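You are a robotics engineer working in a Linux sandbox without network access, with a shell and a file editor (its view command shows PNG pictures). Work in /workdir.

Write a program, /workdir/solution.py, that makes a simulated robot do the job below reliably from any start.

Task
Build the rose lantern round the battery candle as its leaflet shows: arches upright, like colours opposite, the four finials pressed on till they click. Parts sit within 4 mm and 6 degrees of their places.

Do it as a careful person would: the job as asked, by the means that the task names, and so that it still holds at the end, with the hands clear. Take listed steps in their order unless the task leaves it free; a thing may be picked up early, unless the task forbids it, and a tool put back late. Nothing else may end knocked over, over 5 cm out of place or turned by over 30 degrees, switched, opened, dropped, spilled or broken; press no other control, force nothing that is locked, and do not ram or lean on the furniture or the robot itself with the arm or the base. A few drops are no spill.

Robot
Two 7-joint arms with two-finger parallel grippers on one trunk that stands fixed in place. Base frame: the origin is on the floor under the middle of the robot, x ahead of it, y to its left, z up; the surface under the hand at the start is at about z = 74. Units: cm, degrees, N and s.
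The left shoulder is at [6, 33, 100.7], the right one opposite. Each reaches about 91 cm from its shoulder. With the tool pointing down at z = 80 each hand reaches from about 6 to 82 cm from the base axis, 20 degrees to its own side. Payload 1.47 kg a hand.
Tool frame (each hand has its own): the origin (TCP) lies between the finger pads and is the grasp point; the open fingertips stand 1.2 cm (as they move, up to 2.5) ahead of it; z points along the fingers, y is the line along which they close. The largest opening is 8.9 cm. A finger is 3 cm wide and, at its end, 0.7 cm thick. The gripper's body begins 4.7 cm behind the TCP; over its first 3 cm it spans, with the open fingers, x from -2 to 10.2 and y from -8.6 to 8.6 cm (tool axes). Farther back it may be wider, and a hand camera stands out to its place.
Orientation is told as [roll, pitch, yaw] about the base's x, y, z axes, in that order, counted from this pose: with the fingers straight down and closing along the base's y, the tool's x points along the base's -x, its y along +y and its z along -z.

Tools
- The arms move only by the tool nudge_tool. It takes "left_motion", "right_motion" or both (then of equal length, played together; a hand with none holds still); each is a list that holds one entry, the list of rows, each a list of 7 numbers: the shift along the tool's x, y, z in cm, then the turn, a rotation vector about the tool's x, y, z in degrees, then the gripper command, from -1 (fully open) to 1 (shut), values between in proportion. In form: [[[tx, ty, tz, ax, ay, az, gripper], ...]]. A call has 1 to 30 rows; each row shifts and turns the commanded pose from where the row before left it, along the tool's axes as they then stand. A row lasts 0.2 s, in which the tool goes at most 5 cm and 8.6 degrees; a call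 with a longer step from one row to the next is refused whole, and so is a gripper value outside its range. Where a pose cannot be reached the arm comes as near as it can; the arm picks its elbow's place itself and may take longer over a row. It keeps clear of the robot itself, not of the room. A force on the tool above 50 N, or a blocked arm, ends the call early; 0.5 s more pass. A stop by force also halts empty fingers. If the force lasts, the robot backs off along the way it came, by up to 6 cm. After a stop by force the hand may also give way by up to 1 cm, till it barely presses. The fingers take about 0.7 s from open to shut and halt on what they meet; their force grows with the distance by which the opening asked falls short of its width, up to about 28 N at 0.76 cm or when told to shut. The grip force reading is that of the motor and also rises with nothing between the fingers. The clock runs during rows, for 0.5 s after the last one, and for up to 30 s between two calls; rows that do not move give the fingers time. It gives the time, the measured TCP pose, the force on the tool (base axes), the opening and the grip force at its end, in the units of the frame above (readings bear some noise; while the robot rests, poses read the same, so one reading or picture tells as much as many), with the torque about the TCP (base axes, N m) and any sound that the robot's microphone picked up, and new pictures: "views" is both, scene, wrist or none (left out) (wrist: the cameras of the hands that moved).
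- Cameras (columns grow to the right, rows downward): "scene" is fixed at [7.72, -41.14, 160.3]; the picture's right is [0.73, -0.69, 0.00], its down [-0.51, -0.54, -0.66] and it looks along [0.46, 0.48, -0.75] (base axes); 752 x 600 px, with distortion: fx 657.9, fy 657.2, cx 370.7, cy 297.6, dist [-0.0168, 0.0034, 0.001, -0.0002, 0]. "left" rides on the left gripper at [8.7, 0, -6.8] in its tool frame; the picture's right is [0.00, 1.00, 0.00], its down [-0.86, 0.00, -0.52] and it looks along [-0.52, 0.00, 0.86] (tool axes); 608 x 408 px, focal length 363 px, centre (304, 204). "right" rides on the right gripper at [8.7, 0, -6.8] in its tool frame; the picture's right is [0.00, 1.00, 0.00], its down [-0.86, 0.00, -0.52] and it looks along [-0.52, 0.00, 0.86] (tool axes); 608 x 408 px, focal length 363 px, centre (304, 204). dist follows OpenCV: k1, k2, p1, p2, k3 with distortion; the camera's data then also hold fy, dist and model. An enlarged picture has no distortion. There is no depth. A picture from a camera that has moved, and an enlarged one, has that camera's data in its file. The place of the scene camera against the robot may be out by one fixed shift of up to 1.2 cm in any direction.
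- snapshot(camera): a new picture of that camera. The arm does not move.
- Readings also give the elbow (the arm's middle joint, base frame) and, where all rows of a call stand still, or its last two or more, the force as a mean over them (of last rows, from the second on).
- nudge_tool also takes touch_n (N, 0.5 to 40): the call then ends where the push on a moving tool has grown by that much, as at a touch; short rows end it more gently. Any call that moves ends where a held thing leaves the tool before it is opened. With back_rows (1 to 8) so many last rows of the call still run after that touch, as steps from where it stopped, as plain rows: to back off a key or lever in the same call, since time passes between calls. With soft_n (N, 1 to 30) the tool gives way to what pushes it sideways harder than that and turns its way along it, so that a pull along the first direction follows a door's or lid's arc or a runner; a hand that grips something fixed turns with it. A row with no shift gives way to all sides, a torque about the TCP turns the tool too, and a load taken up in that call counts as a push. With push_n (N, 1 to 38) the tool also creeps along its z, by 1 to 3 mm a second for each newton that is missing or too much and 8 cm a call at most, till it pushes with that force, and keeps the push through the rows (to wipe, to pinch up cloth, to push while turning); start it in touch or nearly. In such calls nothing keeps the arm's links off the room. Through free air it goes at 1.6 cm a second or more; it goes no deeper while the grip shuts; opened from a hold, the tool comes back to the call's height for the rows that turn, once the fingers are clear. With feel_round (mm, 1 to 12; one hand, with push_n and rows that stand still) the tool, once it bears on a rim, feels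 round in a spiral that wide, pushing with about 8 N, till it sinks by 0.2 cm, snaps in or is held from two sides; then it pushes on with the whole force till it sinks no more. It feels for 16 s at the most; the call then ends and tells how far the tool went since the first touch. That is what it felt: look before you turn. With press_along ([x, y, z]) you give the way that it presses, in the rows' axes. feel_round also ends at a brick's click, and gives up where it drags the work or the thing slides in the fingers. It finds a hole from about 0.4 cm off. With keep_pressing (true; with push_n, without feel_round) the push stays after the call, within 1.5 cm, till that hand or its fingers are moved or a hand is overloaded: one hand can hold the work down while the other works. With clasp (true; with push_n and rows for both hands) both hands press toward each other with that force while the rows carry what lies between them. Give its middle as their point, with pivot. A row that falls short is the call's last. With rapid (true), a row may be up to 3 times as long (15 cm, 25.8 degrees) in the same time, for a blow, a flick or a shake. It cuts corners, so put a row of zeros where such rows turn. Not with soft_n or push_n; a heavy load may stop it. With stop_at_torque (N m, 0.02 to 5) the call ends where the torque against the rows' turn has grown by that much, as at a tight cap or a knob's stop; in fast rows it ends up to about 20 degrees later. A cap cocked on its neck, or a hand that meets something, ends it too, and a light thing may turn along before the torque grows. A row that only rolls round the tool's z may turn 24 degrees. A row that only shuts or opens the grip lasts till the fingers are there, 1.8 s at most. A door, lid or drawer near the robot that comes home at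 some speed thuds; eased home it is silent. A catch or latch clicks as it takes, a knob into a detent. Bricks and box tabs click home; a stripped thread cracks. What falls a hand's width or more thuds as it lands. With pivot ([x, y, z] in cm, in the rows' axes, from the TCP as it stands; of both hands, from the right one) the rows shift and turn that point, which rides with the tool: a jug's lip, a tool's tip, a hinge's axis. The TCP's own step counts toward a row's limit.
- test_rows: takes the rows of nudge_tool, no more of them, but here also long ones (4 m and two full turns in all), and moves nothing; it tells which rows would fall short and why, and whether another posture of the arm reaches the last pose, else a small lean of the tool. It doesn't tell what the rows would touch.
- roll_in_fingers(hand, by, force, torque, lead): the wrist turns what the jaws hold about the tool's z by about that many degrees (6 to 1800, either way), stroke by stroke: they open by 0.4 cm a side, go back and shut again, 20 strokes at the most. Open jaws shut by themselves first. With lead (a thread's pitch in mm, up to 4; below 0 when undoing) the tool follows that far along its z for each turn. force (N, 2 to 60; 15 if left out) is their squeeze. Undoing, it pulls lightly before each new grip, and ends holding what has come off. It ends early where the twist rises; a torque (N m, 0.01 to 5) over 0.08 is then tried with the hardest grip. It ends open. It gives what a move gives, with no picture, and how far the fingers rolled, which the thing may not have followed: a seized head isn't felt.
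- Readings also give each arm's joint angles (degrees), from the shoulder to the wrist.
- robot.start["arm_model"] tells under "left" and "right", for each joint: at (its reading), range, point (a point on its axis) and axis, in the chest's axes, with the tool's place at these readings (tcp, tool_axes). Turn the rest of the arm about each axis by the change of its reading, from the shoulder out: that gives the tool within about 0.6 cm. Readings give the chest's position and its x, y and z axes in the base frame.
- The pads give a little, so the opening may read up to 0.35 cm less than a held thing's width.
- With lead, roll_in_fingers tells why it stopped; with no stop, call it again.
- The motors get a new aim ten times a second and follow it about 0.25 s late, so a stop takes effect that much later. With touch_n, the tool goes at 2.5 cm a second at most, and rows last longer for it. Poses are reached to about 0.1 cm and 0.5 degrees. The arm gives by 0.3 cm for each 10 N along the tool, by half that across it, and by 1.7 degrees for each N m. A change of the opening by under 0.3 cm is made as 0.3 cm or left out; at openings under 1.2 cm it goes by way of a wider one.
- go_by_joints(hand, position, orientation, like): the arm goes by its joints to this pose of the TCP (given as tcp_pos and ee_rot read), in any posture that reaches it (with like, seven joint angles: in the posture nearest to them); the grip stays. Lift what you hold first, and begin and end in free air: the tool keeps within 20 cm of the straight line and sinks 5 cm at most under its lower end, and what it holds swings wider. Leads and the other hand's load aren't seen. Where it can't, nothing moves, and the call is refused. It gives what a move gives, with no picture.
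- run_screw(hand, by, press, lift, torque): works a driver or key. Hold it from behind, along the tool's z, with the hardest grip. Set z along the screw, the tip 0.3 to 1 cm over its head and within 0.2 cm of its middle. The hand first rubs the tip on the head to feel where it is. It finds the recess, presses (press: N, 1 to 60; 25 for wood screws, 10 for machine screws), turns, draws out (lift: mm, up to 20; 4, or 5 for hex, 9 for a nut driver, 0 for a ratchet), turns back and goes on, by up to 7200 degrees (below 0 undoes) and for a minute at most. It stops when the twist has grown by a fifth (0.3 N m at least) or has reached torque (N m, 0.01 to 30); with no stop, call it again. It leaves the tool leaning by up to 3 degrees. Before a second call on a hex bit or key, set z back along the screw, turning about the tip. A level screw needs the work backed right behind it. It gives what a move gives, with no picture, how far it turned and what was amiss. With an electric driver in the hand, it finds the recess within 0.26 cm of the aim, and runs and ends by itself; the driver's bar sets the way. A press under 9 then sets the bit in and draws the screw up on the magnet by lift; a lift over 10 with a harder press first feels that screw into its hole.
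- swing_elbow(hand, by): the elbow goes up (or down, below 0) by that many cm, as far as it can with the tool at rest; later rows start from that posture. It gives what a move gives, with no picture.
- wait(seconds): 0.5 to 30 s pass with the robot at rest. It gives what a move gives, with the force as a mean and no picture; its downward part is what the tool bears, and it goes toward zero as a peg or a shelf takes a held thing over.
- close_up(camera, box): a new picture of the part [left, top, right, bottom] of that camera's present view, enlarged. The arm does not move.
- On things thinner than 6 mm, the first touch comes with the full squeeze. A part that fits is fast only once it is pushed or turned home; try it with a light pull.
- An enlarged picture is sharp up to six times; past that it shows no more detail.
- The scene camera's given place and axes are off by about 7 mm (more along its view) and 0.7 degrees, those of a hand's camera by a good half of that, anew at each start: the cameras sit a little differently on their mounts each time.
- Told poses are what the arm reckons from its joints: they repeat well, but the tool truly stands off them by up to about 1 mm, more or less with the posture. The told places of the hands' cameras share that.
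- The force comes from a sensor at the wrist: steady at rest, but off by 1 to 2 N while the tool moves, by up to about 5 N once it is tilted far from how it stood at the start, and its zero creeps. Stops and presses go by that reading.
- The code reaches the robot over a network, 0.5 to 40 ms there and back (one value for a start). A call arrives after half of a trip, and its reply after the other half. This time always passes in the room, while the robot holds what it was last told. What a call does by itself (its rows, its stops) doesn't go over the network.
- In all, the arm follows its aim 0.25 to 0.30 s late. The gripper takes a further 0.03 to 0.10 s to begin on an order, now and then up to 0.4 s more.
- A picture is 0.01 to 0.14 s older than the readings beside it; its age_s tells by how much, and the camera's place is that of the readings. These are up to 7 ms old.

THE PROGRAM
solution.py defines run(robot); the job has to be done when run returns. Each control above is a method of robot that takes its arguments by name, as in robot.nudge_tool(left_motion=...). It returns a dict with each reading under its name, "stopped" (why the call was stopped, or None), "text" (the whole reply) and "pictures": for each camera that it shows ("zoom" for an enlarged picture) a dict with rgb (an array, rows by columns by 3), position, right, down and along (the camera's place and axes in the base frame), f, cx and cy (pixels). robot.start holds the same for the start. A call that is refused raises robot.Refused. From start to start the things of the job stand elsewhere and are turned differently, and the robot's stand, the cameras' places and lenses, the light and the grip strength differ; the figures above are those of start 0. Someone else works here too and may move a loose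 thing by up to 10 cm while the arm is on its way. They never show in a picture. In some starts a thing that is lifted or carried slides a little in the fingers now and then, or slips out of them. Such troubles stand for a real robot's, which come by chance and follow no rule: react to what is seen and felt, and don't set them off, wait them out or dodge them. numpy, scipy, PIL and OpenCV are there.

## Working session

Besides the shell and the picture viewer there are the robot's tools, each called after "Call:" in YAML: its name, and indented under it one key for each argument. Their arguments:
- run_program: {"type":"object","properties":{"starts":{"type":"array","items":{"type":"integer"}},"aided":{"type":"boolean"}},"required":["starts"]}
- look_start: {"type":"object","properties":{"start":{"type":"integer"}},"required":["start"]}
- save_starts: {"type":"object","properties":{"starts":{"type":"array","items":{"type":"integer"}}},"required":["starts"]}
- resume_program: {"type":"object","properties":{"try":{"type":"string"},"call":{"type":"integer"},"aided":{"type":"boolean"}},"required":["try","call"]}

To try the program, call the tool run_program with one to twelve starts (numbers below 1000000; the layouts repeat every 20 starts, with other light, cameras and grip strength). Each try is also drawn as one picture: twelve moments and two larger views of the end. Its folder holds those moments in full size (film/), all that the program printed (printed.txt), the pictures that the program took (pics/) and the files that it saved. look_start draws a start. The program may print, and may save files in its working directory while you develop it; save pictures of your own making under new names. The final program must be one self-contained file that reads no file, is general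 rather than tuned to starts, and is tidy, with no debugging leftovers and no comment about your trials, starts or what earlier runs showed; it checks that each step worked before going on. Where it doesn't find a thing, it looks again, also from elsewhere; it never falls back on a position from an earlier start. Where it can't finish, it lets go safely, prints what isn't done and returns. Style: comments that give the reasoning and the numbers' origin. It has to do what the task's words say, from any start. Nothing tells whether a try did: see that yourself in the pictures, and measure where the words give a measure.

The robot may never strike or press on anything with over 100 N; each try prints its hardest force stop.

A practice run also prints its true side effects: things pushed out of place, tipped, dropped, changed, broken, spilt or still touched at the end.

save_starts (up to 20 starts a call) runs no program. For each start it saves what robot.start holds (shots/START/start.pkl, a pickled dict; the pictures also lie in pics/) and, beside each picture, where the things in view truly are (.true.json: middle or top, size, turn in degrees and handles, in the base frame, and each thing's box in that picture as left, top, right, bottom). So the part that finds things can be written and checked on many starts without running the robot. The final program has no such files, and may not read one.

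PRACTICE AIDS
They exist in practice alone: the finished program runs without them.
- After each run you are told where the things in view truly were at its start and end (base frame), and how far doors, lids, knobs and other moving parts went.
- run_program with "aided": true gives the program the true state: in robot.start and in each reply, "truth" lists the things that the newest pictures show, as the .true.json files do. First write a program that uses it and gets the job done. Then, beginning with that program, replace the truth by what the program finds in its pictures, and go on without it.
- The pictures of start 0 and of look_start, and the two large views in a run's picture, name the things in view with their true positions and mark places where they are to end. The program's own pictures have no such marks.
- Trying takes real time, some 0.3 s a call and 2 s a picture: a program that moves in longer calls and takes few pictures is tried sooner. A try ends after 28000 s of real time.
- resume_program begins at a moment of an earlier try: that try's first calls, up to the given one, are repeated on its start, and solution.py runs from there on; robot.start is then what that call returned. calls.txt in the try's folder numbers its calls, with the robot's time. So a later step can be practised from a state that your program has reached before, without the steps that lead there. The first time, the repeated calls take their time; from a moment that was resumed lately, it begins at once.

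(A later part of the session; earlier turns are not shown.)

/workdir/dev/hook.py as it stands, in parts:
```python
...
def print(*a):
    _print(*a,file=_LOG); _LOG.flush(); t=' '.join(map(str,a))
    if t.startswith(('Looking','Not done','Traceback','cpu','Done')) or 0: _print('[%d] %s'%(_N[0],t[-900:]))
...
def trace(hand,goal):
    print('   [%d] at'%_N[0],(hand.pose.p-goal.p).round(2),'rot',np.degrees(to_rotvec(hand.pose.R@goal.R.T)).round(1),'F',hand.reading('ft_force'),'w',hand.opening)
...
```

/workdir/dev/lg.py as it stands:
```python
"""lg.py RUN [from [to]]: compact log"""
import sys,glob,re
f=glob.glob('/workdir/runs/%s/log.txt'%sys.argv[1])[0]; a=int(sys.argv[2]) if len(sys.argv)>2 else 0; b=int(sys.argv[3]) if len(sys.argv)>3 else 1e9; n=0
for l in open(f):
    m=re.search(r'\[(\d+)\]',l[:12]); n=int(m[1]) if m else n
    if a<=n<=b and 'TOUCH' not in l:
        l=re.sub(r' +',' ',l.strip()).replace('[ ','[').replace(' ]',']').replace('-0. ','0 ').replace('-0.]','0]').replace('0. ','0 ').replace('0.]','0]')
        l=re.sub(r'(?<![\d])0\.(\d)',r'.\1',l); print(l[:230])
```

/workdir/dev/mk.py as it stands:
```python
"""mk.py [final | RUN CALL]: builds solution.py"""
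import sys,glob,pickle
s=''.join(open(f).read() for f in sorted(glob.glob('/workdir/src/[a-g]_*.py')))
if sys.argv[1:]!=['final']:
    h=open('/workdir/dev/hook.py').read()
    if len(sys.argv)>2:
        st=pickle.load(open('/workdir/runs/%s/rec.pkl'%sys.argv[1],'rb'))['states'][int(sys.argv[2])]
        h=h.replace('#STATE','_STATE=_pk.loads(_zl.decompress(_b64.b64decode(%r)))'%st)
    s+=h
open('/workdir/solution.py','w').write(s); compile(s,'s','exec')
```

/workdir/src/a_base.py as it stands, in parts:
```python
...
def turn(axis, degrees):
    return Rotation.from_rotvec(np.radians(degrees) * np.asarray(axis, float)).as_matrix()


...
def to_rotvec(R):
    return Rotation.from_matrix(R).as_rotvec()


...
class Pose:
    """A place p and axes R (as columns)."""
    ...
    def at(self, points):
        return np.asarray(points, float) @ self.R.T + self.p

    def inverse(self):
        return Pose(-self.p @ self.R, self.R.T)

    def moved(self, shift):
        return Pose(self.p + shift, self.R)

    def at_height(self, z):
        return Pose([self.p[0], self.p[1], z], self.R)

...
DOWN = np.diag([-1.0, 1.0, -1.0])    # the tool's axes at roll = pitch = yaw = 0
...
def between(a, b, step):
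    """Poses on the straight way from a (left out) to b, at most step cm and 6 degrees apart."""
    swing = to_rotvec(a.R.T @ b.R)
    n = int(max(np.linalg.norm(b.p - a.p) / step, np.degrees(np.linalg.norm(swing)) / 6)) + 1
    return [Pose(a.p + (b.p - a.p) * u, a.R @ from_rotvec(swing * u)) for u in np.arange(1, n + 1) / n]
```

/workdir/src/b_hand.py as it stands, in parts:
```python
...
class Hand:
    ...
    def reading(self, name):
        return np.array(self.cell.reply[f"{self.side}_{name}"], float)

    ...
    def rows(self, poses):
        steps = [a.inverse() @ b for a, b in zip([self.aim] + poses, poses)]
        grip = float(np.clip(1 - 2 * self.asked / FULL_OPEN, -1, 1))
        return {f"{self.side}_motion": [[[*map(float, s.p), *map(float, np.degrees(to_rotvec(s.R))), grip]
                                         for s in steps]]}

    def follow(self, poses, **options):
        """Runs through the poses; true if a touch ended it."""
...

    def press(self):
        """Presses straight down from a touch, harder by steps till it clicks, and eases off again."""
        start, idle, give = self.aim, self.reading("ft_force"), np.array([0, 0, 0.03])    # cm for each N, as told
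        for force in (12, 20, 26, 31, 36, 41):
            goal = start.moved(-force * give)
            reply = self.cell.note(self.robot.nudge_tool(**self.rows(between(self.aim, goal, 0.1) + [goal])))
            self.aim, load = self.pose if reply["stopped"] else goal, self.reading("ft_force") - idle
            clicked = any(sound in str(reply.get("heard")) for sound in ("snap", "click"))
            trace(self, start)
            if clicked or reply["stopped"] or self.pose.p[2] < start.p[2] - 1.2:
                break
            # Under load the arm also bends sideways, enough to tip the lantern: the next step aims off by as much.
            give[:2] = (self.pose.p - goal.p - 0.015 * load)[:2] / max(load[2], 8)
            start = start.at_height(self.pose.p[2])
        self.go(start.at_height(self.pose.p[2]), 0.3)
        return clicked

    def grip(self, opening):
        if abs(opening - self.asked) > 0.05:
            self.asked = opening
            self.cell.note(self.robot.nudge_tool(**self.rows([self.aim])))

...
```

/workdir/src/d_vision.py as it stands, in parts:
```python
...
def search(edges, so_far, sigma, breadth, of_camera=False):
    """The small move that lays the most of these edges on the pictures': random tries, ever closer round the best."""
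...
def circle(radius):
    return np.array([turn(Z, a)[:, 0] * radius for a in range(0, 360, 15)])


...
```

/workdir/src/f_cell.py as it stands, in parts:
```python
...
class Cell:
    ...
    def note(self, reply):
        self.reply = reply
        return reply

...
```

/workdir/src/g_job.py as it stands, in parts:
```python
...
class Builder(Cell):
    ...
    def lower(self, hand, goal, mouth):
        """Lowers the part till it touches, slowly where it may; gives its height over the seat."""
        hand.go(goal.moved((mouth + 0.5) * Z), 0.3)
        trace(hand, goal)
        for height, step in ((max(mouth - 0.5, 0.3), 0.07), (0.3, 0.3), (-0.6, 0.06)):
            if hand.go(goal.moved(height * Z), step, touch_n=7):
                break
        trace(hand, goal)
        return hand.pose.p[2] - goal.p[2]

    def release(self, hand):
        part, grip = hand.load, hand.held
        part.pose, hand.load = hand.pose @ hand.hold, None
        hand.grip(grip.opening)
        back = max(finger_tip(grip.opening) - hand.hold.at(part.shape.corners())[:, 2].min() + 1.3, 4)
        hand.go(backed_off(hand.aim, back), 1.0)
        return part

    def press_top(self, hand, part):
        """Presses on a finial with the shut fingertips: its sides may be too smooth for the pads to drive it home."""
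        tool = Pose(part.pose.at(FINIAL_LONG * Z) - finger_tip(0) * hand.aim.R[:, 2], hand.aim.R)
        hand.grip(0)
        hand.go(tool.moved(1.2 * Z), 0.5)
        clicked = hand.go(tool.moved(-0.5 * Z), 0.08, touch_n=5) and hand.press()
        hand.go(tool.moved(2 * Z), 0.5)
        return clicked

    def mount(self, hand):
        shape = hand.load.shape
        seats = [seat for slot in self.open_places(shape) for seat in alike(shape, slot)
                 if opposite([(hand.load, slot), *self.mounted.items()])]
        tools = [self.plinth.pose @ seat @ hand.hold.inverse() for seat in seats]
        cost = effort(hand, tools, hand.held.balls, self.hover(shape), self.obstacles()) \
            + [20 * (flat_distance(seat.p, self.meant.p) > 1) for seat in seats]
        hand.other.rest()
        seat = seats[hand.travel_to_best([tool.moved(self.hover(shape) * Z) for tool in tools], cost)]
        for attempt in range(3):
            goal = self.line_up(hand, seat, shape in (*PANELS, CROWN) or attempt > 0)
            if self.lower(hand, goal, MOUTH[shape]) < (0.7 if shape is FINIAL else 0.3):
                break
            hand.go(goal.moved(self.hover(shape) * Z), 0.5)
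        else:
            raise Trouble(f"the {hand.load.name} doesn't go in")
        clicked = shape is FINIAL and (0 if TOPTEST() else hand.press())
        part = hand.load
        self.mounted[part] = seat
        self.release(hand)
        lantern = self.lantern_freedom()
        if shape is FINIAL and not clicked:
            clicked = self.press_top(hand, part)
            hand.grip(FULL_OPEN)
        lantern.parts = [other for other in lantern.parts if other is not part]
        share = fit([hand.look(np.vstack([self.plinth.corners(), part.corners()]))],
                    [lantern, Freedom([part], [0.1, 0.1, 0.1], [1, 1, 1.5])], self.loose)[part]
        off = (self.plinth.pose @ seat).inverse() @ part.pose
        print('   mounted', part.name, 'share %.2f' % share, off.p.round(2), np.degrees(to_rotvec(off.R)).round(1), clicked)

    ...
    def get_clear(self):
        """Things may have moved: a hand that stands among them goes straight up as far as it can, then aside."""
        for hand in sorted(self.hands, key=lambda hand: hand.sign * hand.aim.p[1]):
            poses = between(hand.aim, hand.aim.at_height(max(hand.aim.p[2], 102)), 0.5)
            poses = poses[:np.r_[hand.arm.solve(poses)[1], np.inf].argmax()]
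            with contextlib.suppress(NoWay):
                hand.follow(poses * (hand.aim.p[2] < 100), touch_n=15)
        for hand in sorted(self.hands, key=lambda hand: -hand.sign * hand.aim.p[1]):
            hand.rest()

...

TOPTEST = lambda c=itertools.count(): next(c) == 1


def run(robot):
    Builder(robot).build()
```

```bash
cd /workdir && cat src/a_base.py > solution.py && cat >> solution.py <<'E'
def run(robot):
    np.set_printoptions(suppress=True,linewidth=200,precision=2)
    r=robot.start
    def pose(r): return Pose(r['left_tcp_pos'],Rotation.from_euler('xyz',r['left_ee_rot'],degrees=True).as_matrix()@DOWN)
    home=pose(r); aim=[home]
    def go(ps,**o):
        st=[a.inverse()@b for a,b in zip(aim+ps,ps)]
        r=robot.nudge_tool(left_motion=[[[*map(float,s.p),*map(float,np.degrees(to_rotvec(s.R))),1.0] for s in st]],**o)
        now=pose(r); aim[0]=now if r['stopped'] or 'push_n' in o else ps[-1]; return r,now
    def say(n,r,now): print(n,home.inverse().at(now.p),np.degrees(to_rotvec(home.R.T@now.R)),bool(r['stopped']),np.array(r['left_ft_force']),r['time_s'])
    for mode,dx,dy in [(0,0.03,0),(0,.1,.1),(0,.05,-.15),(1,0.03,0),(1,.1,.1),(1,.05,-.15)]:
        top=home@Pose([dx,dy,0])
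        go([aim[0].at_height(home.p[2])]*2+[top]*2)
        r,now=go(between(aim[0],top.moved(-1.2*Z),0.06),touch_n=3); say('touch %d %s'%(mode,(dx,dy)),r,now)
        if mode==0:
            for rad in (0.15,0.3):
                if now.p[2]<home.p[2]-0.8: break
                base=top.at_height(home.p[2]-1.0)
                r,now=go([base]+[base.moved(rad*turn(Z,a)[:,0]) for a in range(0,451,30)]+[base]); say('  wiggle',r,now)
        else:
            r,now=go([aim[0]]*2,push_n=8,feel_round=3); say('  feel',r,now); print('   ',r['stopped'],{k:v for k,v in r.items() if not k.startswith(('left','right','chest','text','pic'))})
        r,now=go(between(aim[0],aim[0].at_height(home.p[2]+0.5),0.3)); say('  up',r,now); print('   aim',home.inverse().at(aim[0].p)); aim[0]=now
        r,now=go([home]*2)
    robot.snapshot(camera='left')
E
```

```text
(no output)
```

Call:
resume_program:
  try: "023_start30"
  call: 98

```text
start 30: the program ran to its end; ended at 276 s after 32 calls; force stops 0; side effects: lamp post1 is still touched; picture: runs/025_start30/film.png
truly, at the start (base frame, cm): lantern plinth middle [62.8, -2.1, 75.2], turned 67.0 degrees; grooved post middle [59.5, 13.0, 81.3], turned -95.0 degrees; red window panel middle [60.6, 23.0, 79.5], turned -95.0 degrees; grooved post middle [64.5, 12.6, 81.3], turned -95.0 degrees; green window panel middle [65.6, 22.5, 79.5], turned -95.0 degrees; grooved post middle [69.5, 12.2, 81.3], turned -95.0 degrees; red window panel middle [70.6, 22.1, 79.5], turned -95.0 degrees; grooved post middle [74.5, 11.7, 81.3], turned -95.0 degrees; green window panel middle [75.5, 21.7, 79.5], turned -95.0 degrees; lantern crown middle [72.0, -21.8, 75.6], turned -90.0 degrees; battery candle middle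 [74.7, -34.2, 76.3], turned 101.0 degrees; finial middle [47.9, -13.1, 74.8], turned 130.0 degrees; finial middle [57.7, -23.0, 75.2], turned -133.0 degrees; finial middle [64.3, -35.4, 75.2], turned 23.0 degrees; finial middle [59.9, -26.9, 75.2], turned 42.0 degrees; lantern parts tray middle [68.0, -25.3, 74.6], turned -90.0 degrees
truly, at the end (base frame, cm): lantern plinth middle [62.7, -1.7, 75.2], turned 67.0 degrees; grooved post middle [59.5, 13.0, 81.3], turned -95.0 degrees; red window panel middle [60.6, 23.0, 79.5], turned -95.0 degrees; grooved post middle [60.3, 3.8, 83.9], turned -113.0 degrees; green window panel middle [65.6, 22.5, 79.5], turned -95.0 degrees; grooved post middle [69.5, 12.2, 81.3], turned -95.0 degrees; red window panel middle [70.6, 22.1, 79.5], turned -95.0 degrees; grooved post middle [74.5, 11.7, 81.3], turned -95.0 degrees; green window panel middle [75.5, 21.7, 79.5], turned -95.0 degrees; lantern crown middle [72.0, -21.8, 75.6], turned -90.0 degrees; battery candle middle [62.8, -1.6, 77.8], turned 137.0 degrees; finial middle [47.9, -13.1, 74.8], turned 130.0 degrees; finial middle [57.6, -22.9, 75.2], turned 136.0 degrees; finial middle [64.4, -35.2, 75.2], turned 71.0 degrees; finial middle [59.9, -26.7, 75.2], turned 105.0 degrees; panel rack middle [67.5, 18.4, 75.0], turned -95.0 degrees
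touch 0 (0.03, 0) [0.03 0.03 0.57] [0. 0. 0.] True [-0.1  0.2  0.4] 169.0
  wiggle [ 0.01 -0.01  0.97] [ 0.1  0.1 -0. ] False [0.7 0.1 0. ] 173.2
  up [ 0.04  0.06 -0.52] [ 0.   0.1 -0. ] False [0.2 0.2 0. ] 174.9
   aim [ 0.04  0.   -0.5 ]
touch 0 (0.1, 0.1) [0.08 0.06 0.56] [0. 0. 0.] True [0.1 0.3 0.6] 180.5
  wiggle [0.14 0.04 1.03] [-0.   0.   0.1] False [1.2 0.5 0. ] 184.6
  up [ 0.2   0.07 -0.55] [-0.1 -0.1  0.1] False [0.4 0.6 0.1] 186.4
   aim [ 0.11  0.1  -0.5 ]
touch 0 (0.05, -0.15) [ 0.02 -0.1   0.52] [-0.5 -0.1  0.1] True [ 0.1 -0.6  0.2] 191.6
  wiggle [0.14 0.06 0.6 ] [0.19 0.4  0.2 ] False [-1.  -2.2  4.8] 195.7
  wiggle [ 0.   -0.27  0.99] [1.  0.1 0.1] False [1.1 1.6 1. ] 199.9
  up [ 0.09 -0.17 -0.51] [0.7 0.1 0.1] False [0.  0.2 0. ] 201.7
   aim [ 0.06 -0.15 -0.5 ]
touch 1 (0.03, 0) [0.04 0.03 0.45] [ 0.01 -0.   -0.4 ] True [0.5 0.  0.4] 207.0
  feel [0.23 0.11 0.56] [-0.01  0.7   0.3 ] False [1.1 1.  6.8] 224.2
    None {'stopped': None, 'time_s': 224.2, 'the left tool went since the first touch': [0.12, -0.11, -0.1]}
  up [0.   0.22 0.15] [-0.4  0.  -0.2] False [ 0.2  0.4 -0.1] 225.5
   aim [ 0.25  0.11 -0.49]
touch 1 (0.1, 0.1) [0.15 0.1  0.55] [ 0.1  0.2 -0.2] True [0.2 0.4 0.6] 231.3
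  feel [0.41 0.2  0.72] [0.59 0.6  0.2 ] False [1.6 1.2 7. ] 248.4
    None {'stopped': None, 'time_s': 248.4, 'the left tool went since the first touch': [0.19, -0.17, -0.14]}
  up [0.16 0.31 0.1 ] [0.2 0.  0.2] False [0.1 0.3 0. ] 250.0
   aim [ 0.43  0.2  -0.49]
touch 1 (0.05, -0.15) [ 0.07 -0.18  0.81] [ 0.21 -0.   -0.3 ] True [0.5 0.6 0.7] 256.3
  feel [-0.03 -0.21  0.89] [-0.04  0.6  -2.2 ] False [1.7 0.2 8.2] 273.5
    None {'stopped': None, 'time_s': 273.5, 'the left tool went since the first touch': [-0.13, 0.07, -0.12]}
  up [-0.28 -0.23  0.24] [ 0.13  0.2  -1.2 ] False [0.3 0.5 0. ] 275.0
   aim [-0.   -0.21 -0.5 ]
```

```bash
cd /workdir && python - <<'E'
p='src/b_hand.py'; s=open(p).read()
a=s.index('    def press(self):'); b=s.index('    def grip(self, opening):')
s=s[:a]+'''    def bear(self, poses):
        """Runs through poses that lie inside the work. The arm is a spring of about 10 N a cm, so it falls short."""
        reply = self.cell.note(self.robot.nudge_tool(**self.rows(poses)))
        self.aim = self.pose if reply["stopped"] else poses[-1]
        return reply

    def press(self):
        """Presses straight down from a touch, 4 N harder in each step till it clicks, and eases off again."""
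        start, idle, clicked = self.aim, self.reading("ft_force"), False
        for _ in range(11):
            # Under load the arm also bends sideways, enough to tip the lantern: each step takes that back.
            goal = self.aim.moved(np.r_[0.8 * (start.p - self.pose.p)[:2], -0.4])
            reply = self.bear(between(self.aim, goal, 0.15) + [goal])
            clicked = any(sound in str(reply.get("heard")) for sound in ("snap", "click"))
            trace(self, start)
            # A push fit takes 30 N at the most; sinking by more than the bore's depth means the fingers slide.
            if clicked or reply["stopped"] or (self.reading("ft_force") - idle)[2] > 34 or self.pose.p[2] < start.p[2] - 1.1:
                break
        self.bear(between(self.aim, start.at_height(self.pose.p[2]), 0.4))
        return clicked

'''+s[b:]
open(p,'w').write(s)
p='src/g_job.py'; s=open(p).read()
a=s.index('        trace(hand, goal)\n        for height, step in'); b=s.index('    def release(self, hand):')
s=s[:a]+'''        entry = goal.moved((mouth - 0.5) * Z)
        hand.go(entry, 0.07, touch_n=5)
        # Fits are finer than the arm moves. A part that sits up on a chamfer is led round under 4 N till it slips in.
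        for radius in (0.12, 0.2, 0.3):
            if 0.25 < hand.pose.p[2] - entry.p[2] < 0.8:
                trace(hand, goal)
                hand.bear([entry, *(entry.moved(by) for by in circle(radius)[::2]), entry.moved(radius * X), entry])
        for height, step in ((0.3, 0.3), (-0.6, 0.06)):
            if hand.pose.p[2] > entry.p[2] + 0.25 or height < mouth - 0.5 and hand.go(goal.moved(height * Z), step, touch_n=7):
                break
        trace(hand, goal)
        return hand.pose.p[2] - goal.p[2]

'''+s[b:]
s=s.replace("hand.follow(poses * (hand.aim.p[2] < 100), touch_n=15)","hand.follow(poses if hand.aim.p[2] < 100 else [], touch_n=15)")
open(p,'w').write(s)
E
python dev/lg.py 023_start32 | grep "==" | tr '\n' ' '; grep -n "heard" runs/022_start32/log.txt | head -5
```

```text
== [50] t=86.7 add candle == [68] t=119.8 add post == [86] t=152.1 add post == [103] t=181.2 add post == [131] t=225.6 add post == [152] t=260.5 add red panel == [174] t=305.0 add red panel == [196] t=351.8 add green panel == [217] t=395.4 add green panel == [238] t=440.5 add crown == [259] t=478.0 add finial == [348] t=636.6 add finial == [418] t=757.9 add finial == [478] t=864.7 add finial 150:   [384] nudge_tool  {'heard': 'snap'}
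```

```bash
cd /workdir && python - <<'E'
p='src/g_job.py'; s=open(p).read()
a=s.index('        for height, step in ((0.3, 0.3)'); b=s.index('        trace(hand, goal)\n        return hand.pose.p[2]')
s=s[:a]+'''        if hand.pose.p[2] < entry.p[2] + 0.25 and (mouth < 2 or not hand.go(goal.moved(0.4 * Z), 0.3, touch_n=7)):
            hand.go(goal.moved(-0.65 * Z), 0.08, touch_n=5)
'''+s[b:]
open(p,'w').write(s)
E
python dev/mk.py 023_start32 259
```

```text
(no output)
```

Call:
resume_program:
  try: "023_start32"
  call: 259

```text
start 32: the program ran to its end; ended at 928 s after 257 calls; force stops 0; side effects: none; picture: runs/026_start32/film.png
truly, at the start (base frame, cm): lantern plinth middle [62.1, 1.5, 75.2], turned 102.0 degrees; grooved post middle [55.0, 17.0, 81.3], turned -90.0 degrees; red window panel middle [55.2, 27.0, 79.5], turned -90.0 degrees; grooved post middle [60.0, 17.0, 81.3], turned -90.0 degrees; green window panel middle [60.2, 27.0, 79.5], turned -90.0 degrees; grooved post middle [65.0, 17.0, 81.3], turned -90.0 degrees; red window panel middle [65.2, 27.0, 79.5], turned -90.0 degrees; grooved post middle [70.0, 17.0, 81.3], turned -90.0 degrees; green window panel middle [70.2, 27.0, 79.5], turned -90.0 degrees; lantern crown middle [67.0, -16.8, 75.6], turned -90.0 degrees; battery candle middle [71.3, -28.7, 76.3], turned 59.0 degrees; finial middle [52.6, -10.8, 75.2], turned -64.0 degrees; finial middle [56.5, -16.2, 75.2], turned -23.0 degrees; finial middle [83.1, -22.1, 74.8], turned 78.0 degrees; pink t-shirt middle [51.6, -85.0, 74.2], its own corners (two of the hem, then the upper outer ends) [[28.5, -101.7, 74.2], [28.5, -68.4, 74.2], [63.1, -59.8, 74.3], [63.1, -110.2, 74.3]], the middle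 of its top edge [71.9, -85.0, 74.2], 100% lying open; folded cream t-shirt middle [60.5, -45.5, 77.1], turned -89.0 degrees
truly, at the end (base frame, cm): lantern plinth middle [62.2, 1.5, 75.2], turned 102.0 degrees; grooved post middle [56.9, 5.0, 81.5], turned -78.0 degrees; red window panel middle [63.2, -2.9, 81.3], turned 12.0 degrees; grooved post middle [58.7, -3.8, 81.5], turned -168.0 degrees; green window panel middle [57.8, 0.6, 81.3], turned -78.0 degrees; grooved post middle [65.7, 6.8, 81.5], turned -79.0 degrees; red window panel middle [61.3, 5.9, 81.3], turned 12.0 degrees; grooved post middle [67.6, -2.0, 81.5], turned -79.0 degrees; green window panel middle [66.7, 2.4, 81.3], turned -78.0 degrees; lantern crown middle [62.2, 1.5, 86.8], turned -78.0 degrees; battery candle middle [62.3, 1.5, 77.8], turned 161.0 degrees; finial middle [58.7, -3.8, 88.5], turned -125.0 degrees; finial middle [65.7, 6.8, 88.5], turned -35.0 degrees; finial middle [67.6, -2.0, 88.5], turned -65.0 degrees; finial middle [56.8, 5.0, 88.5], turned -93.0 degrees; folded cream t-shirt middle [60.5, -45.5, 77.1], turned -89.0 degrees
[516] cpu 50 s
```

```bash
cd /workdir && python dev/lg.py 026_start32 | grep -v "fit "
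```

```text
== [259] t=478.1 add finial
pick right finial(54.0,-11.7,75.2|-44) tool yaw -224 tilt 0
[288] at [.02 -.02 .42] rot [.1 -.1 -.1] F [.3 -.1 .2] w 1.65
pick left finial(38.1,-.5,74.9|60) tool yaw 60 tilt 60
[306] at [.03 .02 .24] rot [0 .1 .2] F [.5 -.3 .4] w 1.68
pick right finial(36.2,23.6,74.0|0) tool yaw -90 tilt 16
[326] at [.02 .04 .15] rot [.2 -.5 .1] F [.5 .1 -.1] w 1.65
[327] at [.02 -.04 -.02] rot [.4 .2 0] F [.1 -.1 4.] w 1.65
[328] at [.11 .07 -.07] rot [.5 -.2 0] F [-.1 .1 8.5] w 1.65
[329] at [.1 .08 -.1] rot [.7 -.5 0] F [.1 0 12.7] w 1.65
[330] nudge_tool {'heard': 'snap'}
[330] at [.07 .07 -.2] rot [.9 -.7 0] F [-.1 -.5 15.8] w 1.65
mounted finial share .88 [.03 -.02 .05] [-.1 -.1 .1] True
== [334] t=607.3 add finial
pick right finial(55.7,-17.7,75.2|-9) tool yaw -189 tilt 0
[350] at [.05 0 -.09] rot [-.1 0 -.1] F [.2 .2 -.2] w 1.68
pick left finial(38.0,-.6,74.8|59) tool yaw 59 tilt 59
[367] at [.01 0 .24] rot [.1 0 -.1] F [.3 -.3 .2] w 1.65
pick right finial(36.1,23.8,74.0|0) tool yaw -89 tilt 15
[387] at [.07 .07 .15] rot [0 0 -.1] F [.2 0 -.1] w 1.65
[393] at [.03 .01 -.03] rot [-.2 -.1 0] F [.1 0 3.9] w .0
[394] at [.05 .05 -.06] rot [-.1 -.3 0] F [.1 .1 7.9] w .0
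[395] at [.13 .06 -.06] rot [0 -.6 .1] F [-.2 -.1 11.4] w .0
[396] nudge_tool {'heard': 'snap'}
[396] at [.07 .04 -.2] rot [.2 -.9 0] F [0 -.1 14.2] w .0
mounted finial share .87 [-.05 .01 .01] [0 0 0] True
== [400] t=719.8 add finial
pick left finial(62.3,-26.9,75.2|-191) tool yaw -191 tilt 59
[417] at [.05 -.07 .25] rot [0 -.3 -.3] F [.5 -.5 .4] w 1.65
pick left finial(42.8,20.7,74.0|0) tool yaw -209 tilt 0
[440] at [.05 -.05 .11] rot [-.1 .1 .1] F [0 0 .7] w 1.65
[441] at [-.01 .04 -.02] rot [-.1 -.2 0] F [.3 -.1 5.1] w 1.65
[442] at [.1 -.09 -.06] rot [-.2 -.6 .1] F [-.1 .1 9.4] w 1.65
[443] at [.13 -.04 -.08] rot [-.3 -.7 0] F [-.4 -.6 12.9] w 1.65
[444] nudge_tool {'heard': 'snap'}
[444] at [.05 0 -.2] rot [-.3 -1. .1] F [.1 -.2 15.3] w 1.65
mounted finial share .89 [-.03 -.03 .03] [-.1 0 -.1] True
== [448] t=805.2 add finial
pick right finial(82.7,-23.3,74.9|77) tool yaw -192 tilt 42
[465] at [.06 -.02 .28] rot [0 .1 .1] F [.8 .5 -.1] w 2.48
pick left finial(47.4,.4,74.9|-150) tool yaw -150 tilt 60
[481] REFUSED go_by_joints it found no way there; nothing moved
[485] at [.03 .01 .23] rot [-.1 -.1 -.1] F [-.2 -.7 .2] w 1.65
pick right finial(36.1,23.9,74.0|0) tool yaw -89 tilt 15
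[506] at [-.02 -.01 .25] rot [0 .1 .2] F [.6 .6 .1] w 1.65
[507] at [-.02 .04 -.02] rot [.2 -.2 .1] F [.7 .4 4.7] w 1.65
[508] at [.16 .08 -.06] rot [.3 -.5 .1] F [.6 .4 8.8] w 1.65
[509] at [.13 .1 -.08] rot [.6 -.8 .1] F [.6 .6 12.7] w 1.65
[510] nudge_tool {'heard': 'snap'}
[510] at [.08 .05 -.16] rot [.7 -1. .1] F [.6 .6 15.6] w 1.65
mounted finial share .83 [-.02 -.05 0] [.1 -.2 -.3] True
cpu 50 s
```

```bash
cd /workdir && python - <<'E'
p='src/g_job.py'; s=open(p).read()
s=s.replace("(0 if TOPTEST() else hand.press())","hand.press()")
s=s.replace("TOPTEST = lambda c=itertools.count(): next(c) == 1\n\n\n","")
open(p,'w').write(s)
E
python dev/mk.py
cat > dev/sum.py <<'E'
"""sum.py RUNPREFIX: the noteworthy lines of each try"""
import sys,glob,re
for f in sorted(glob.glob('/workdir/runs/%s*/log.txt'%sys.argv[1])):
    L=open(f).read().splitlines(); out=[]; cur=''
    for l in L:
        l=re.sub(r' +',' ',l.strip()).replace('[ ','[')
        if l.startswith('=='): cur=l.split(' add ')[-1]
        if l.startswith('mounted'):
            m=re.search(r'share (\S+) \[(.*?)\] \[(.*?)\] (\w+)',l); off=[abs(float(x)) for x in m[2].split()]; rot=[abs(float(x)) for x in m[3].split()]
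            if float(m[1])<.6 or max(off)>.2 or max(rot)>2.5 or ('finial' in l and m[4]!='True'): out.append(l)
        elif re.search(r'trouble|Not done|Error|noway|REFUSED|heard|posture|PUSH|RECOVER',l) and "'snap'" not in l: out.append('(%s) %s'%(cur,l[:150]))
    print(f.split('/')[-2],'mounted',sum(l.strip().startswith('mounted') for l in L),'snaps',sum("'snap'" in l for l in L),L[-1] if L else '')
    for l in out[:int(sys.argv[2]) if len(sys.argv)>2 else 14]: print('    ',l)
E
```

```text
(no output)
```

Call:
run_program:
  starts: [20,21,23,24,25,26,27,28]

```text
start 20: the program ran to its end; ended at 837 s after 447 calls; force stops 0; side effects: none; picture: runs/027_start20/film.png
truly, at the start (base frame, cm): lantern plinth middle [50.5, -1.0, 75.2], turned -173.0 degrees; grooved post middle [50.0, 12.0, 81.3], turned -90.0 degrees; red window panel middle [50.2, 22.0, 79.5], turned -90.0 degrees; grooved post middle [55.0, 12.0, 81.3], turned -90.0 degrees; green window panel middle [55.2, 22.0, 79.5], turned -90.0 degrees; grooved post middle [60.0, 12.0, 81.3], turned -90.0 degrees; red window panel middle [60.2, 22.0, 79.5], turned -90.0 degrees; grooved post middle [65.0, 12.0, 81.3], turned -90.0 degrees; green window panel middle [65.2, 22.0, 79.5], turned -90.0 degrees; lantern crown middle [62.0, -21.8, 75.6], turned -90.0 degrees; battery candle middle [60.2, -33.3, 76.3], turned -43.0 degrees; finial middle [41.1, -23.7, 74.8], turned 119.0 degrees; finial middle [52.5, -22.8, 75.2], turned 160.0 degrees; finial middle [53.7, -31.9, 75.2], turned 35.0 degrees; finial middle [48.9, -30.6, 75.2], turned 65.0 degrees; panel rack middle [57.5, 18.0, 75.0], turned -90.0 degrees
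truly, at the end (base frame, cm): lantern plinth middle [50.6, -1.1, 75.2], turned -173.0 degrees; grooved post middle [45.6, 2.9, 81.5], turned -83.0 degrees; red window panel middle [51.2, -5.6, 81.3], turned 7.0 degrees; grooved post middle [54.5, 3.9, 81.5], turned -83.0 degrees; green window panel middle [55.1, -0.6, 81.3], turned -83.0 degrees; grooved post middle [55.6, -5.0, 81.5], turned -173.0 degrees; red window panel middle [50.1, 3.4, 81.3], turned 7.0 degrees; grooved post middle [46.6, -6.1, 81.5], turned -173.0 degrees; green window panel middle [46.1, -1.6, 81.3], turned -84.0 degrees; lantern crown middle [50.6, -1.1, 86.8], turned -83.0 degrees; battery candle middle [50.6, -1.1, 77.8], turned 84.0 degrees; finial middle [55.6, -5.0, 88.5], turned -173.0 degrees; finial middle [46.6, -6.1, 88.5], turned 173.0 degrees; finial middle [45.5, 2.9, 88.5], turned 143.0 degrees; finial middle [54.5, 3.9, 88.5], turned 111.0 degrees; folded cream t-shirt middle [55.5, -50.4, 77.1], turned -89.0 degrees
[447] cpu 104 s

start 21: the program ran to its end; ended at 965 s after 517 calls; force stops 0; side effects: none; picture: runs/027_start21/film.png
truly, at the start (base frame, cm): lantern plinth middle [56.1, -1.5, 75.2], turned 174.0 degrees; grooved post middle [50.0, 12.0, 81.3], turned -90.0 degrees; red window panel middle [50.2, 22.0, 79.5], turned -90.0 degrees; grooved post middle [55.0, 12.0, 81.3], turned -90.0 degrees; green window panel middle [55.2, 22.0, 79.5], turned -90.0 degrees; grooved post middle [60.0, 12.0, 81.3], turned -90.0 degrees; red window panel middle [60.2, 22.0, 79.5], turned -90.0 degrees; grooved post middle [65.0, 12.0, 81.3], turned -90.0 degrees; green window panel middle [65.2, 22.0, 79.5], turned -90.0 degrees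; lantern crown middle [62.0, -21.8, 75.6], turned -90.0 degrees; battery candle middle [48.3, -34.0, 76.3], turned 150.0 degrees; finial middle [37.8, -17.3, 74.8], turned 144.0 degrees; finial middle [53.3, -22.8, 75.2], turned 69.0 degrees; finial middle [54.4, -31.0, 75.2], turned -90.0 degrees; finial middle [68.5, -34.0, 75.2], turned 157.0 degrees; panel rack middle [57.5, 18.0, 75.0], turned -90.0 degrees
truly, at the end (base frame, cm): lantern plinth middle [56.2, -1.5, 75.2], turned 175.0 degrees; grooved post middle [51.3, -5.5, 81.5], turned -96.0 degrees; red window panel middle [60.7, -2.0, 81.3], turned -96.0 degrees; grooved post middle [52.1, 3.4, 81.5], turned -96.0 degrees; green window panel middle [56.7, 2.9, 81.3], turned -6.0 degrees; grooved post middle [61.1, 2.6, 81.5], turned -95.0 degrees; red window panel middle [51.7, -1.1, 81.3], turned -95.0 degrees; grooved post middle [60.2, -6.4, 81.5], turned -95.0 degrees; green window panel middle [55.7, -6.0, 81.3], turned -6.0 degrees; lantern crown middle [56.2, -1.4, 86.8], turned -95.0 degrees; battery candle middle [56.2, -1.4, 77.8], turned 175.0 degrees; finial middle [61.1, 2.6, 88.5], turned -66.0 degrees; finial middle [52.1, 3.4, 88.5], turned 39.0 degrees; finial middle [51.3, -5.5, 88.5], turned -51.0 degrees; finial middle [60.2, -6.4, 88.5], turned 72.0 degrees; folded cream t-shirt middle [55.5, -50.4, 77.1], turned -89.0 degrees
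[54] Looking again: the candle isn't where it was seen.
[172] Looking again: no red panel is to be seen.
[517] cpu 131 s

start 23: the program ran to its end; ended at 713 s after 337 calls; force stops 0; side effects: none; picture: runs/027_start23/film.png
truly, at the start (base frame, cm): lantern plinth middle [57.5, -3.4, 75.2], turned -107.0 degrees; grooved post middle [55.2, 12.4, 81.3], turned -94.0 degrees; red window panel middle [56.1, 22.4, 79.5], turned -94.0 degrees; grooved post middle [60.1, 12.1, 81.3], turned -94.0 degrees; green window panel middle [61.1, 22.0, 79.5], turned -94.0 degrees; grooved post middle [65.1, 11.7, 81.3], turned -94.0 degrees; red window panel middle [66.1, 21.6, 79.5], turned -94.0 degrees; grooved post middle [70.1, 11.3, 81.3], turned -94.0 degrees; green window panel middle [71.1, 21.2, 79.5], turned -94.0 degrees; lantern crown middle [67.0, -21.8, 75.6], turned -90.0 degrees; battery candle middle [61.0, -33.9, 76.3], turned -152.0 degrees; finial middle [43.1, -15.6, 74.8], turned 100.0 degrees; finial middle [55.0, -33.9, 75.2], turned 156.0 degrees; finial middle [70.6, -33.9, 75.2], turned -169.0 degrees; finial middle [52.5, -20.6, 75.2], turned -52.0 degrees; lantern parts tray middle [63.0, -25.3, 74.6], turned -90.0 degrees
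truly, at the end (base frame, cm): lantern plinth middle [57.6, -3.4, 75.2], turned -108.0 degrees; grooved post middle [52.0, -6.3, 81.5], turned -108.0 degrees; red window panel middle [61.9, -4.8, 81.3], turned -109.0 degrees; grooved post middle [63.3, -0.5, 81.5], turned -108.0 degrees; green window panel middle [59.1, 0.9, 81.3], turned -18.0 degrees; grooved post middle [60.5, -9.0, 81.5], turned -108.0 degrees; red window panel middle [53.4, -2.1, 81.3], turned -107.0 degrees; grooved post middle [54.7, 2.3, 81.5], turned -108.0 degrees; green window panel middle [57.9, 14.3, 76.1], turned -71.0 degrees; lantern crown middle [67.0, -21.8, 75.6], turned -90.0 degrees; battery candle middle [57.7, -3.3, 77.8], turned -20.0 degrees; finial middle [43.1, -15.6, 74.8], turned 100.0 degrees; finial middle [55.0, -33.9, 75.2], turned 156.0 degrees; finial middle [70.6, -33.9, 75.2], turned -169.0 degrees; finial middle [52.5, -20.6, 75.2], turned -52.0 degrees; lantern parts tray middle [63.0, -25.3, 74.6], turned -90.0 degrees
[231] Looking again: the green panel doesn't go in.
[269] Looking again: the green panel doesn't go in.
[295] Looking again: the green panel slipped out of the fingers.
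[322] Looking again: the green panel slipped out of the fingers.
[337] Looking again: no green panel is to be seen.
[337] Not done: green panel, green panel, crown, finial, finial, finial, finial
[337] cpu 134 s

start 24: the program ran to its end; ended at 527 s after 267 calls; force stops 0; side effects: none; picture: runs/027_start24/film.png
truly, at the start (base frame, cm): lantern plinth middle [66.9, 2.3, 75.2], turned -157.0 degrees; grooved post middle [55.0, 17.0, 81.3], turned -90.0 degrees; red window panel middle [55.2, 27.0, 79.5], turned -90.0 degrees; grooved post middle [60.0, 17.0, 81.3], turned -90.0 degrees; green window panel middle [60.2, 27.0, 79.5], turned -90.0 degrees; grooved post middle [65.0, 17.0, 81.3], turned -90.0 degrees; red window panel middle [65.2, 27.0, 79.5], turned -90.0 degrees; grooved post middle [70.0, 17.0, 81.3], turned -90.0 degrees; green window panel middle [70.2, 27.0, 79.5], turned -90.0 degrees; lantern crown middle [67.0, -16.8, 75.6], turned -90.0 degrees; battery candle middle [67.0, -27.5, 76.3], turned -90.0 degrees; finial middle [39.7, -8.8, 74.8], turned 85.0 degrees; finial middle [57.6, -22.7, 75.2], turned -13.0 degrees; finial middle [52.3, -25.2, 75.2], turned 0.0 degrees; finial middle [56.4, -13.5, 75.2], turned -54.0 degrees; lantern parts tray middle [63.0, -20.3, 74.6], turned -90.0 degrees
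truly, at the end (base frame, cm): lantern plinth middle [62.9, 4.1, 75.2], turned -156.0 degrees; grooved post middle [68.9, 1.8, 81.5], turned -156.0 degrees; red window panel middle [38.2, 55.2, 74.1], turned 34.0 degrees; grooved post middle [56.9, 6.3, 81.5], turned -156.0 degrees; green window panel middle [60.2, 26.8, 79.5], turned -89.0 degrees; grooved post middle [65.2, 10.0, 81.5], turned -66.0 degrees; red window panel middle [67.5, 27.0, 80.1], turned -89.0 degrees; grooved post middle [60.7, -1.9, 81.5], turned -156.0 degrees; green window panel middle [70.2, 27.0, 79.5], turned -89.0 degrees; battery candle middle [62.9, 4.0, 77.8], turned -148.0 degrees; panel rack middle [62.5, 22.9, 75.0], turned -89.0 degrees; lantern leaflet middle [90.7, 8.2, 87.3], turned -88.0 degrees; folded cream t-shirt middle [60.5, -45.4, 77.1], turned -89.0 degrees; folded cream t-shirt middle [61.5, -45.0, 75.0], turned -91.0 degrees
[113] Looking again: the post slipped out of the fingers.
[219] Looking again: the lantern isn't where it was seen.
[223] Looking again: the red panel slipped out of the fingers.
[247] Looking again: the red panel slipped out of the fingers.
[267] Looking again: the red panel isn't where it was seen.
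[267] Not done: red panel, red panel, green panel, green panel, crown, finial, finial, finial, finial
[267] cpu 108 s

start 25: the program ran to its end; ended at 868 s after 472 calls; force stops 0; side effects: none; picture: runs/027_start25/film.png
truly, at the start (base frame, cm): lantern plinth middle [51.1, -2.8, 75.2], turned 4.0 degrees; grooved post middle [50.0, 12.0, 81.3], turned -90.0 degrees; red window panel middle [50.2, 22.0, 79.5], turned -90.0 degrees; grooved post middle [55.0, 12.0, 81.3], turned -90.0 degrees; green window panel middle [55.2, 22.0, 79.5], turned -90.0 degrees; grooved post middle [60.0, 12.0, 81.3], turned -90.0 degrees; red window panel middle [60.2, 22.0, 79.5], turned -90.0 degrees; grooved post middle [65.0, 12.0, 81.3], turned -90.0 degrees; green window panel middle [65.2, 22.0, 79.5], turned -90.0 degrees; lantern crown middle [62.0, -21.8, 75.6], turned -90.0 degrees; battery candle middle [56.5, -32.1, 76.3], turned -1.0 degrees; finial middle [38.7, -23.6, 74.8], turned -147.0 degrees; finial middle [50.5, -22.8, 75.6], turned -90.0 degrees; finial middle [69.0, -31.6, 75.2], turned 46.0 degrees; finial middle [47.5, -19.1, 75.2], turned 5.0 degrees; panel rack middle [57.5, 18.0, 75.0], turned -90.0 degrees
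truly, at the end (base frame, cm): lantern plinth middle [51.1, -2.8, 75.2], turned 4.0 degrees; grooved post middle [55.9, -6.9, 81.5], turned -86.0 degrees; red window panel middle [51.4, -7.3, 81.3], turned 4.0 degrees; grooved post middle [55.3, 2.0, 81.5], turned -86.0 degrees; green window panel middle [46.7, -3.1, 81.3], turned -86.0 degrees; grooved post middle [46.3, 1.4, 81.5], turned -86.0 degrees; red window panel middle [50.8, 1.7, 81.3], turned 4.0 degrees; grooved post middle [46.9, -7.6, 81.5], turned -176.0 degrees; green window panel middle [55.6, -2.4, 81.3], turned -86.0 degrees; lantern crown middle [51.1, -2.8, 86.8], turned -85.0 degrees; battery candle middle [51.2, -2.8, 77.8], turned -27.0 degrees; finial middle [46.3, 1.3, 88.5], turned 110.0 degrees; finial middle [46.9, -7.6, 88.5], turned -56.0 degrees; finial middle [55.9, -6.9, 88.5], turned 139.0 degrees; finial middle [55.3, 2.0, 88.5], turned 46.0 degrees; folded cream t-shirt middle [55.5, -50.4, 77.1], turned -89.0 degrees
[472] cpu 113 s

start 26: the program ran to its end; ended at 918 s after 505 calls; force stops 0; side effects: none; picture: runs/027_start26/film.png
truly, at the start (base frame, cm): lantern plinth middle [64.5, 6.6, 75.2], turned 109.0 degrees; grooved post middle [50.0, 22.0, 81.3], turned -90.0 degrees; red window panel middle [50.2, 32.0, 79.5], turned -90.0 degrees; grooved post middle [55.0, 22.0, 81.3], turned -90.0 degrees; green window panel middle [55.2, 32.0, 79.5], turned -90.0 degrees; grooved post middle [60.0, 22.0, 81.3], turned -90.0 degrees; red window panel middle [60.2, 32.0, 79.5], turned -90.0 degrees; grooved post middle [65.0, 22.0, 81.3], turned -90.0 degrees; green window panel middle [65.2, 32.0, 79.5], turned -90.0 degrees; lantern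 crown middle [62.0, -11.8, 75.6], turned -90.0 degrees; battery candle middle [63.4, -24.2, 76.3], turned 159.0 degrees; finial middle [39.6, -8.7, 74.8], turned 4.0 degrees; finial middle [55.8, -24.8, 75.2], turned 84.0 degrees; finial middle [47.4, -8.7, 75.2], turned -28.0 degrees; finial middle [49.1, -21.4, 75.2], turned -1.0 degrees; panel rack middle [57.5, 28.0, 75.0], turned -90.0 degrees
truly, at the end (base frame, cm): lantern plinth middle [64.6, 6.6, 75.2], turned 109.0 degrees; grooved post middle [70.3, 3.8, 81.5], turned -71.0 degrees; red window panel middle [63.2, 10.9, 81.3], turned 19.0 degrees; grooved post middle [58.9, 9.4, 81.5], turned -71.0 degrees; green window panel middle [68.9, 8.1, 81.3], turned -71.0 degrees; grooved post middle [61.8, 0.9, 81.5], turned -161.0 degrees; red window panel middle [66.1, 2.3, 81.3], turned -161.0 degrees; grooved post middle [67.4, 12.3, 81.5], turned -71.0 degrees; green window panel middle [60.3, 5.2, 81.3], turned -71.0 degrees; lantern crown middle [64.6, 6.6, 86.8], turned -71.0 degrees; battery candle middle [64.6, 6.7, 77.8], turned 118.0 degrees; finial middle [61.8, 0.9, 88.5], turned 80.0 degrees; finial middle [67.4, 12.4, 88.5], turned -176.0 degrees; finial middle [70.3, 3.8, 88.5], turned -147.0 degrees; finial middle [58.9, 9.4, 88.5], turned -86.0 degrees; folded cream t-shirt middle [55.5, -40.4, 77.1], turned -89.0 degrees
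[505] cpu 112 s

start 27: the program ran to its end; ended at 965 s after 527 calls; force stops 0; side effects: none; picture: runs/027_start27/film.png
truly, at the start (base frame, cm): lantern plinth middle [56.0, 1.6, 75.2], turned -35.0 degrees; grooved post middle [50.3, 17.9, 81.3], turned -95.0 degrees; red window panel middle [51.4, 27.9, 79.5], turned -95.0 degrees; grooved post middle [55.3, 17.5, 81.3], turned -95.0 degrees; green window panel middle [56.4, 27.4, 79.5], turned -95.0 degrees; grooved post middle [60.3, 17.0, 81.3], turned -95.0 degrees; red window panel middle [61.4, 27.0, 79.5], turned -95.0 degrees; grooved post middle [65.2, 16.6, 81.3], turned -95.0 degrees; green window panel middle [66.3, 26.5, 79.5], turned -95.0 degrees; lantern crown middle [62.0, -16.8, 75.6], turned -90.0 degrees; battery candle middle [51.6, -27.4, 76.3], turned -14.0 degrees; finial middle [39.6, -22.1, 74.8], turned -139.0 degrees; finial middle [50.8, -22.1, 75.2], turned -75.0 degrees; finial middle [56.6, -25.9, 75.2], turned 13.0 degrees; finial middle [68.7, -27.0, 75.2], turned 139.0 degrees; lantern parts tray middle [58.0, -20.3, 74.6], turned -90.0 degrees
truly, at the end (base frame, cm): lantern plinth middle [56.2, 1.7, 75.2], turned -35.0 degrees; grooved post middle [62.4, 2.8, 81.5], turned -125.0 degrees; red window panel middle [59.9, -0.9, 81.3], turned 55.0 degrees; grooved post middle [57.3, -4.6, 81.5], turned -125.0 degrees; green window panel middle [58.8, 5.4, 81.3], turned -35.0 degrees; grooved post middle [55.0, 7.9, 81.5], turned -125.0 degrees; red window panel middle [52.4, 4.3, 81.3], turned 55.0 degrees; grooved post middle [49.9, 0.5, 81.5], turned -125.0 degrees; green window panel middle [53.6, -2.0, 81.3], turned -35.0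 degrees; lantern crown middle [56.2, 1.7, 86.8], turned -34.0 degrees; battery candle middle [56.2, 1.7, 77.8], turned -49.0 degrees; finial middle [49.9, 0.6, 88.5], turned 97.0 degrees; finial middle [62.4, 2.8, 88.5], turned 101.0 degrees; finial middle [57.3, -4.6, 88.5], turned 100.0 degrees; finial middle [55.0, 7.9, 88.5], turned 130.0 degrees; folded cream t-shirt middle [55.5, -45.4, 77.1], turned -89.0 degrees
[527] cpu 117 s

start 28: the program ran to its end; ended at 921 s after 499 calls; force stops 0; side effects: none; picture: runs/027_start28/film.png
truly, at the start (base frame, cm): lantern plinth middle [60.7, 3.1, 75.2], turned 3.0 degrees; grooved post middle [55.0, 17.0, 81.3], turned -90.0 degrees; red window panel middle [55.2, 27.0, 79.5], turned -90.0 degrees; grooved post middle [60.0, 17.0, 81.3], turned -90.0 degrees; green window panel middle [60.2, 27.0, 79.5], turned -90.0 degrees; grooved post middle [65.0, 17.0, 81.3], turned -90.0 degrees; red window panel middle [65.2, 27.0, 79.5], turned -90.0 degrees; grooved post middle [70.0, 17.0, 81.3], turned -90.0 degrees; green window panel middle [70.2, 27.0, 79.5], turned -90.0 degrees; lantern crown middle [66.2, -15.6, 75.6], turned -91.0 degrees; battery candle middle [61.7, -25.8, 76.3], turned 26.0 degrees; finial middle [38.5, -13.9, 74.8], turned 177.0 degrees; finial middle [52.1, -24.3, 75.2], turned 94.0 degrees; finial middle [71.7, -24.2, 75.2], turned 133.0 degrees; finial middle [68.5, -27.2, 75.2], turned 120.0 degrees; lantern parts tray middle [62.1, -19.0, 74.6], turned -91.0 degrees
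truly, at the end (base frame, cm): lantern plinth middle [60.8, 3.1, 75.2], turned 3.0 degrees; grooved post middle [65.5, -1.1, 81.5], turned -88.0 degrees; red window panel middle [56.4, 3.0, 81.3], turned -87.0 degrees; grooved post middle [56.5, -1.6, 81.5], turned -88.0 degrees; green window panel middle [60.6, 7.7, 81.3], turned 3.0 degrees; grooved post middle [65.1, 7.9, 81.5], turned -87.0 degrees; red window panel middle [65.3, 3.4, 81.3], turned -87.0 degrees; grooved post middle [56.1, 7.4, 81.5], turned -87.0 degrees; green window panel middle [61.1, -1.4, 81.3], turned 3.0 degrees; lantern crown middle [60.8, 3.2, 86.8], turned -87.0 degrees; finial middle [56.1, 7.4, 88.5], turned -26.0 degrees; finial middle [56.5, -1.6, 88.5], turned -117.0 degrees; finial middle [65.1, 7.9, 88.5], turned -11.0 degrees; finial middle [65.5, -1.1, 88.5], turned 16.0 degrees; folded cream t-shirt middle [60.5, -45.4, 77.1], turned -89.0 degrees; folded cream t-shirt middle [61.5, -45.0, 75.0], turned -91.0 degrees
[306] Looking again: the finial isn't where it was seen.
[499] cpu 119 s
```

```bash
cd /workdir && python dev/sum.py 027
```

```text
027_start20 mounted 14 snaps 4 cpu 104 s
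027_start21 mounted 14 snaps 4 cpu 131 s
     (candle) [54] trouble in pick: the candle isn't where it was seen
     (red panel) [172] trouble in add: no red panel is to be seen
027_start23 mounted 7 snaps 0 cpu 134 s
     mounted candle share 0.58 [-0.13 -0. -0.25] [0. -0.1 -0. ] False
     (green panel) [231] trouble in mount: the green panel doesn't go in
     (green panel) [269] trouble in mount: the green panel doesn't go in
     (green panel) [295] trouble in mount: the green panel slipped out of the fingers
     (green panel) [322] go_by_joints stopped (left hand): the held thing left the tool; the commanded pose is now the measured one {'heard': 'thud'}
     (green panel) [322] trouble in travel: the green panel slipped out of the fingers
     (green panel) [337] trouble in add: no green panel is to be seen
     (green panel) Not done: green panel, green panel, crown, finial, finial, finial, finial
027_start24 mounted 5 snaps 0 cpu 108 s
     (post) [113] trouble in travel: the post slipped out of the fingers
     (red panel) [213] trouble in mount: the left hand doesn't reach so far
     (red panel) [219] trouble in mount: the lantern isn't where it was seen
     (red panel) [223] go_by_joints stopped (left hand): the held thing left the tool; the commanded pose is now the measured one {'heard': 'thud'}
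     (red panel) [223] trouble in travel: the red panel slipped out of the fingers
     (red panel) [247] nudge_tool stopped in row 6 (left hand): the held thing left the tool; the commanded pose is now the measured one {'heard': 'thud'}
     (red panel) [247] trouble in travel: the red panel slipped out of the fingers
     (red panel) [267] trouble in pick: the red panel isn't where it was seen
     (red panel) Not done: red panel, red panel, green panel, green panel, crown, finial, finial, finial, finial
027_start25 mounted 14 snaps 4 cpu 113 s
027_start26 mounted 14 snaps 4 cpu 112 s
027_start27 mounted 14 snaps 4 cpu 117 s
     mounted candle share 0.62 [-0.16 -0.02 -0.27] [0.2 0.1 0. ] False
027_start28 mounted 14 snaps 4 cpu 119 s
     (finial) [306] trouble in pick: the finial isn't where it was seen
```

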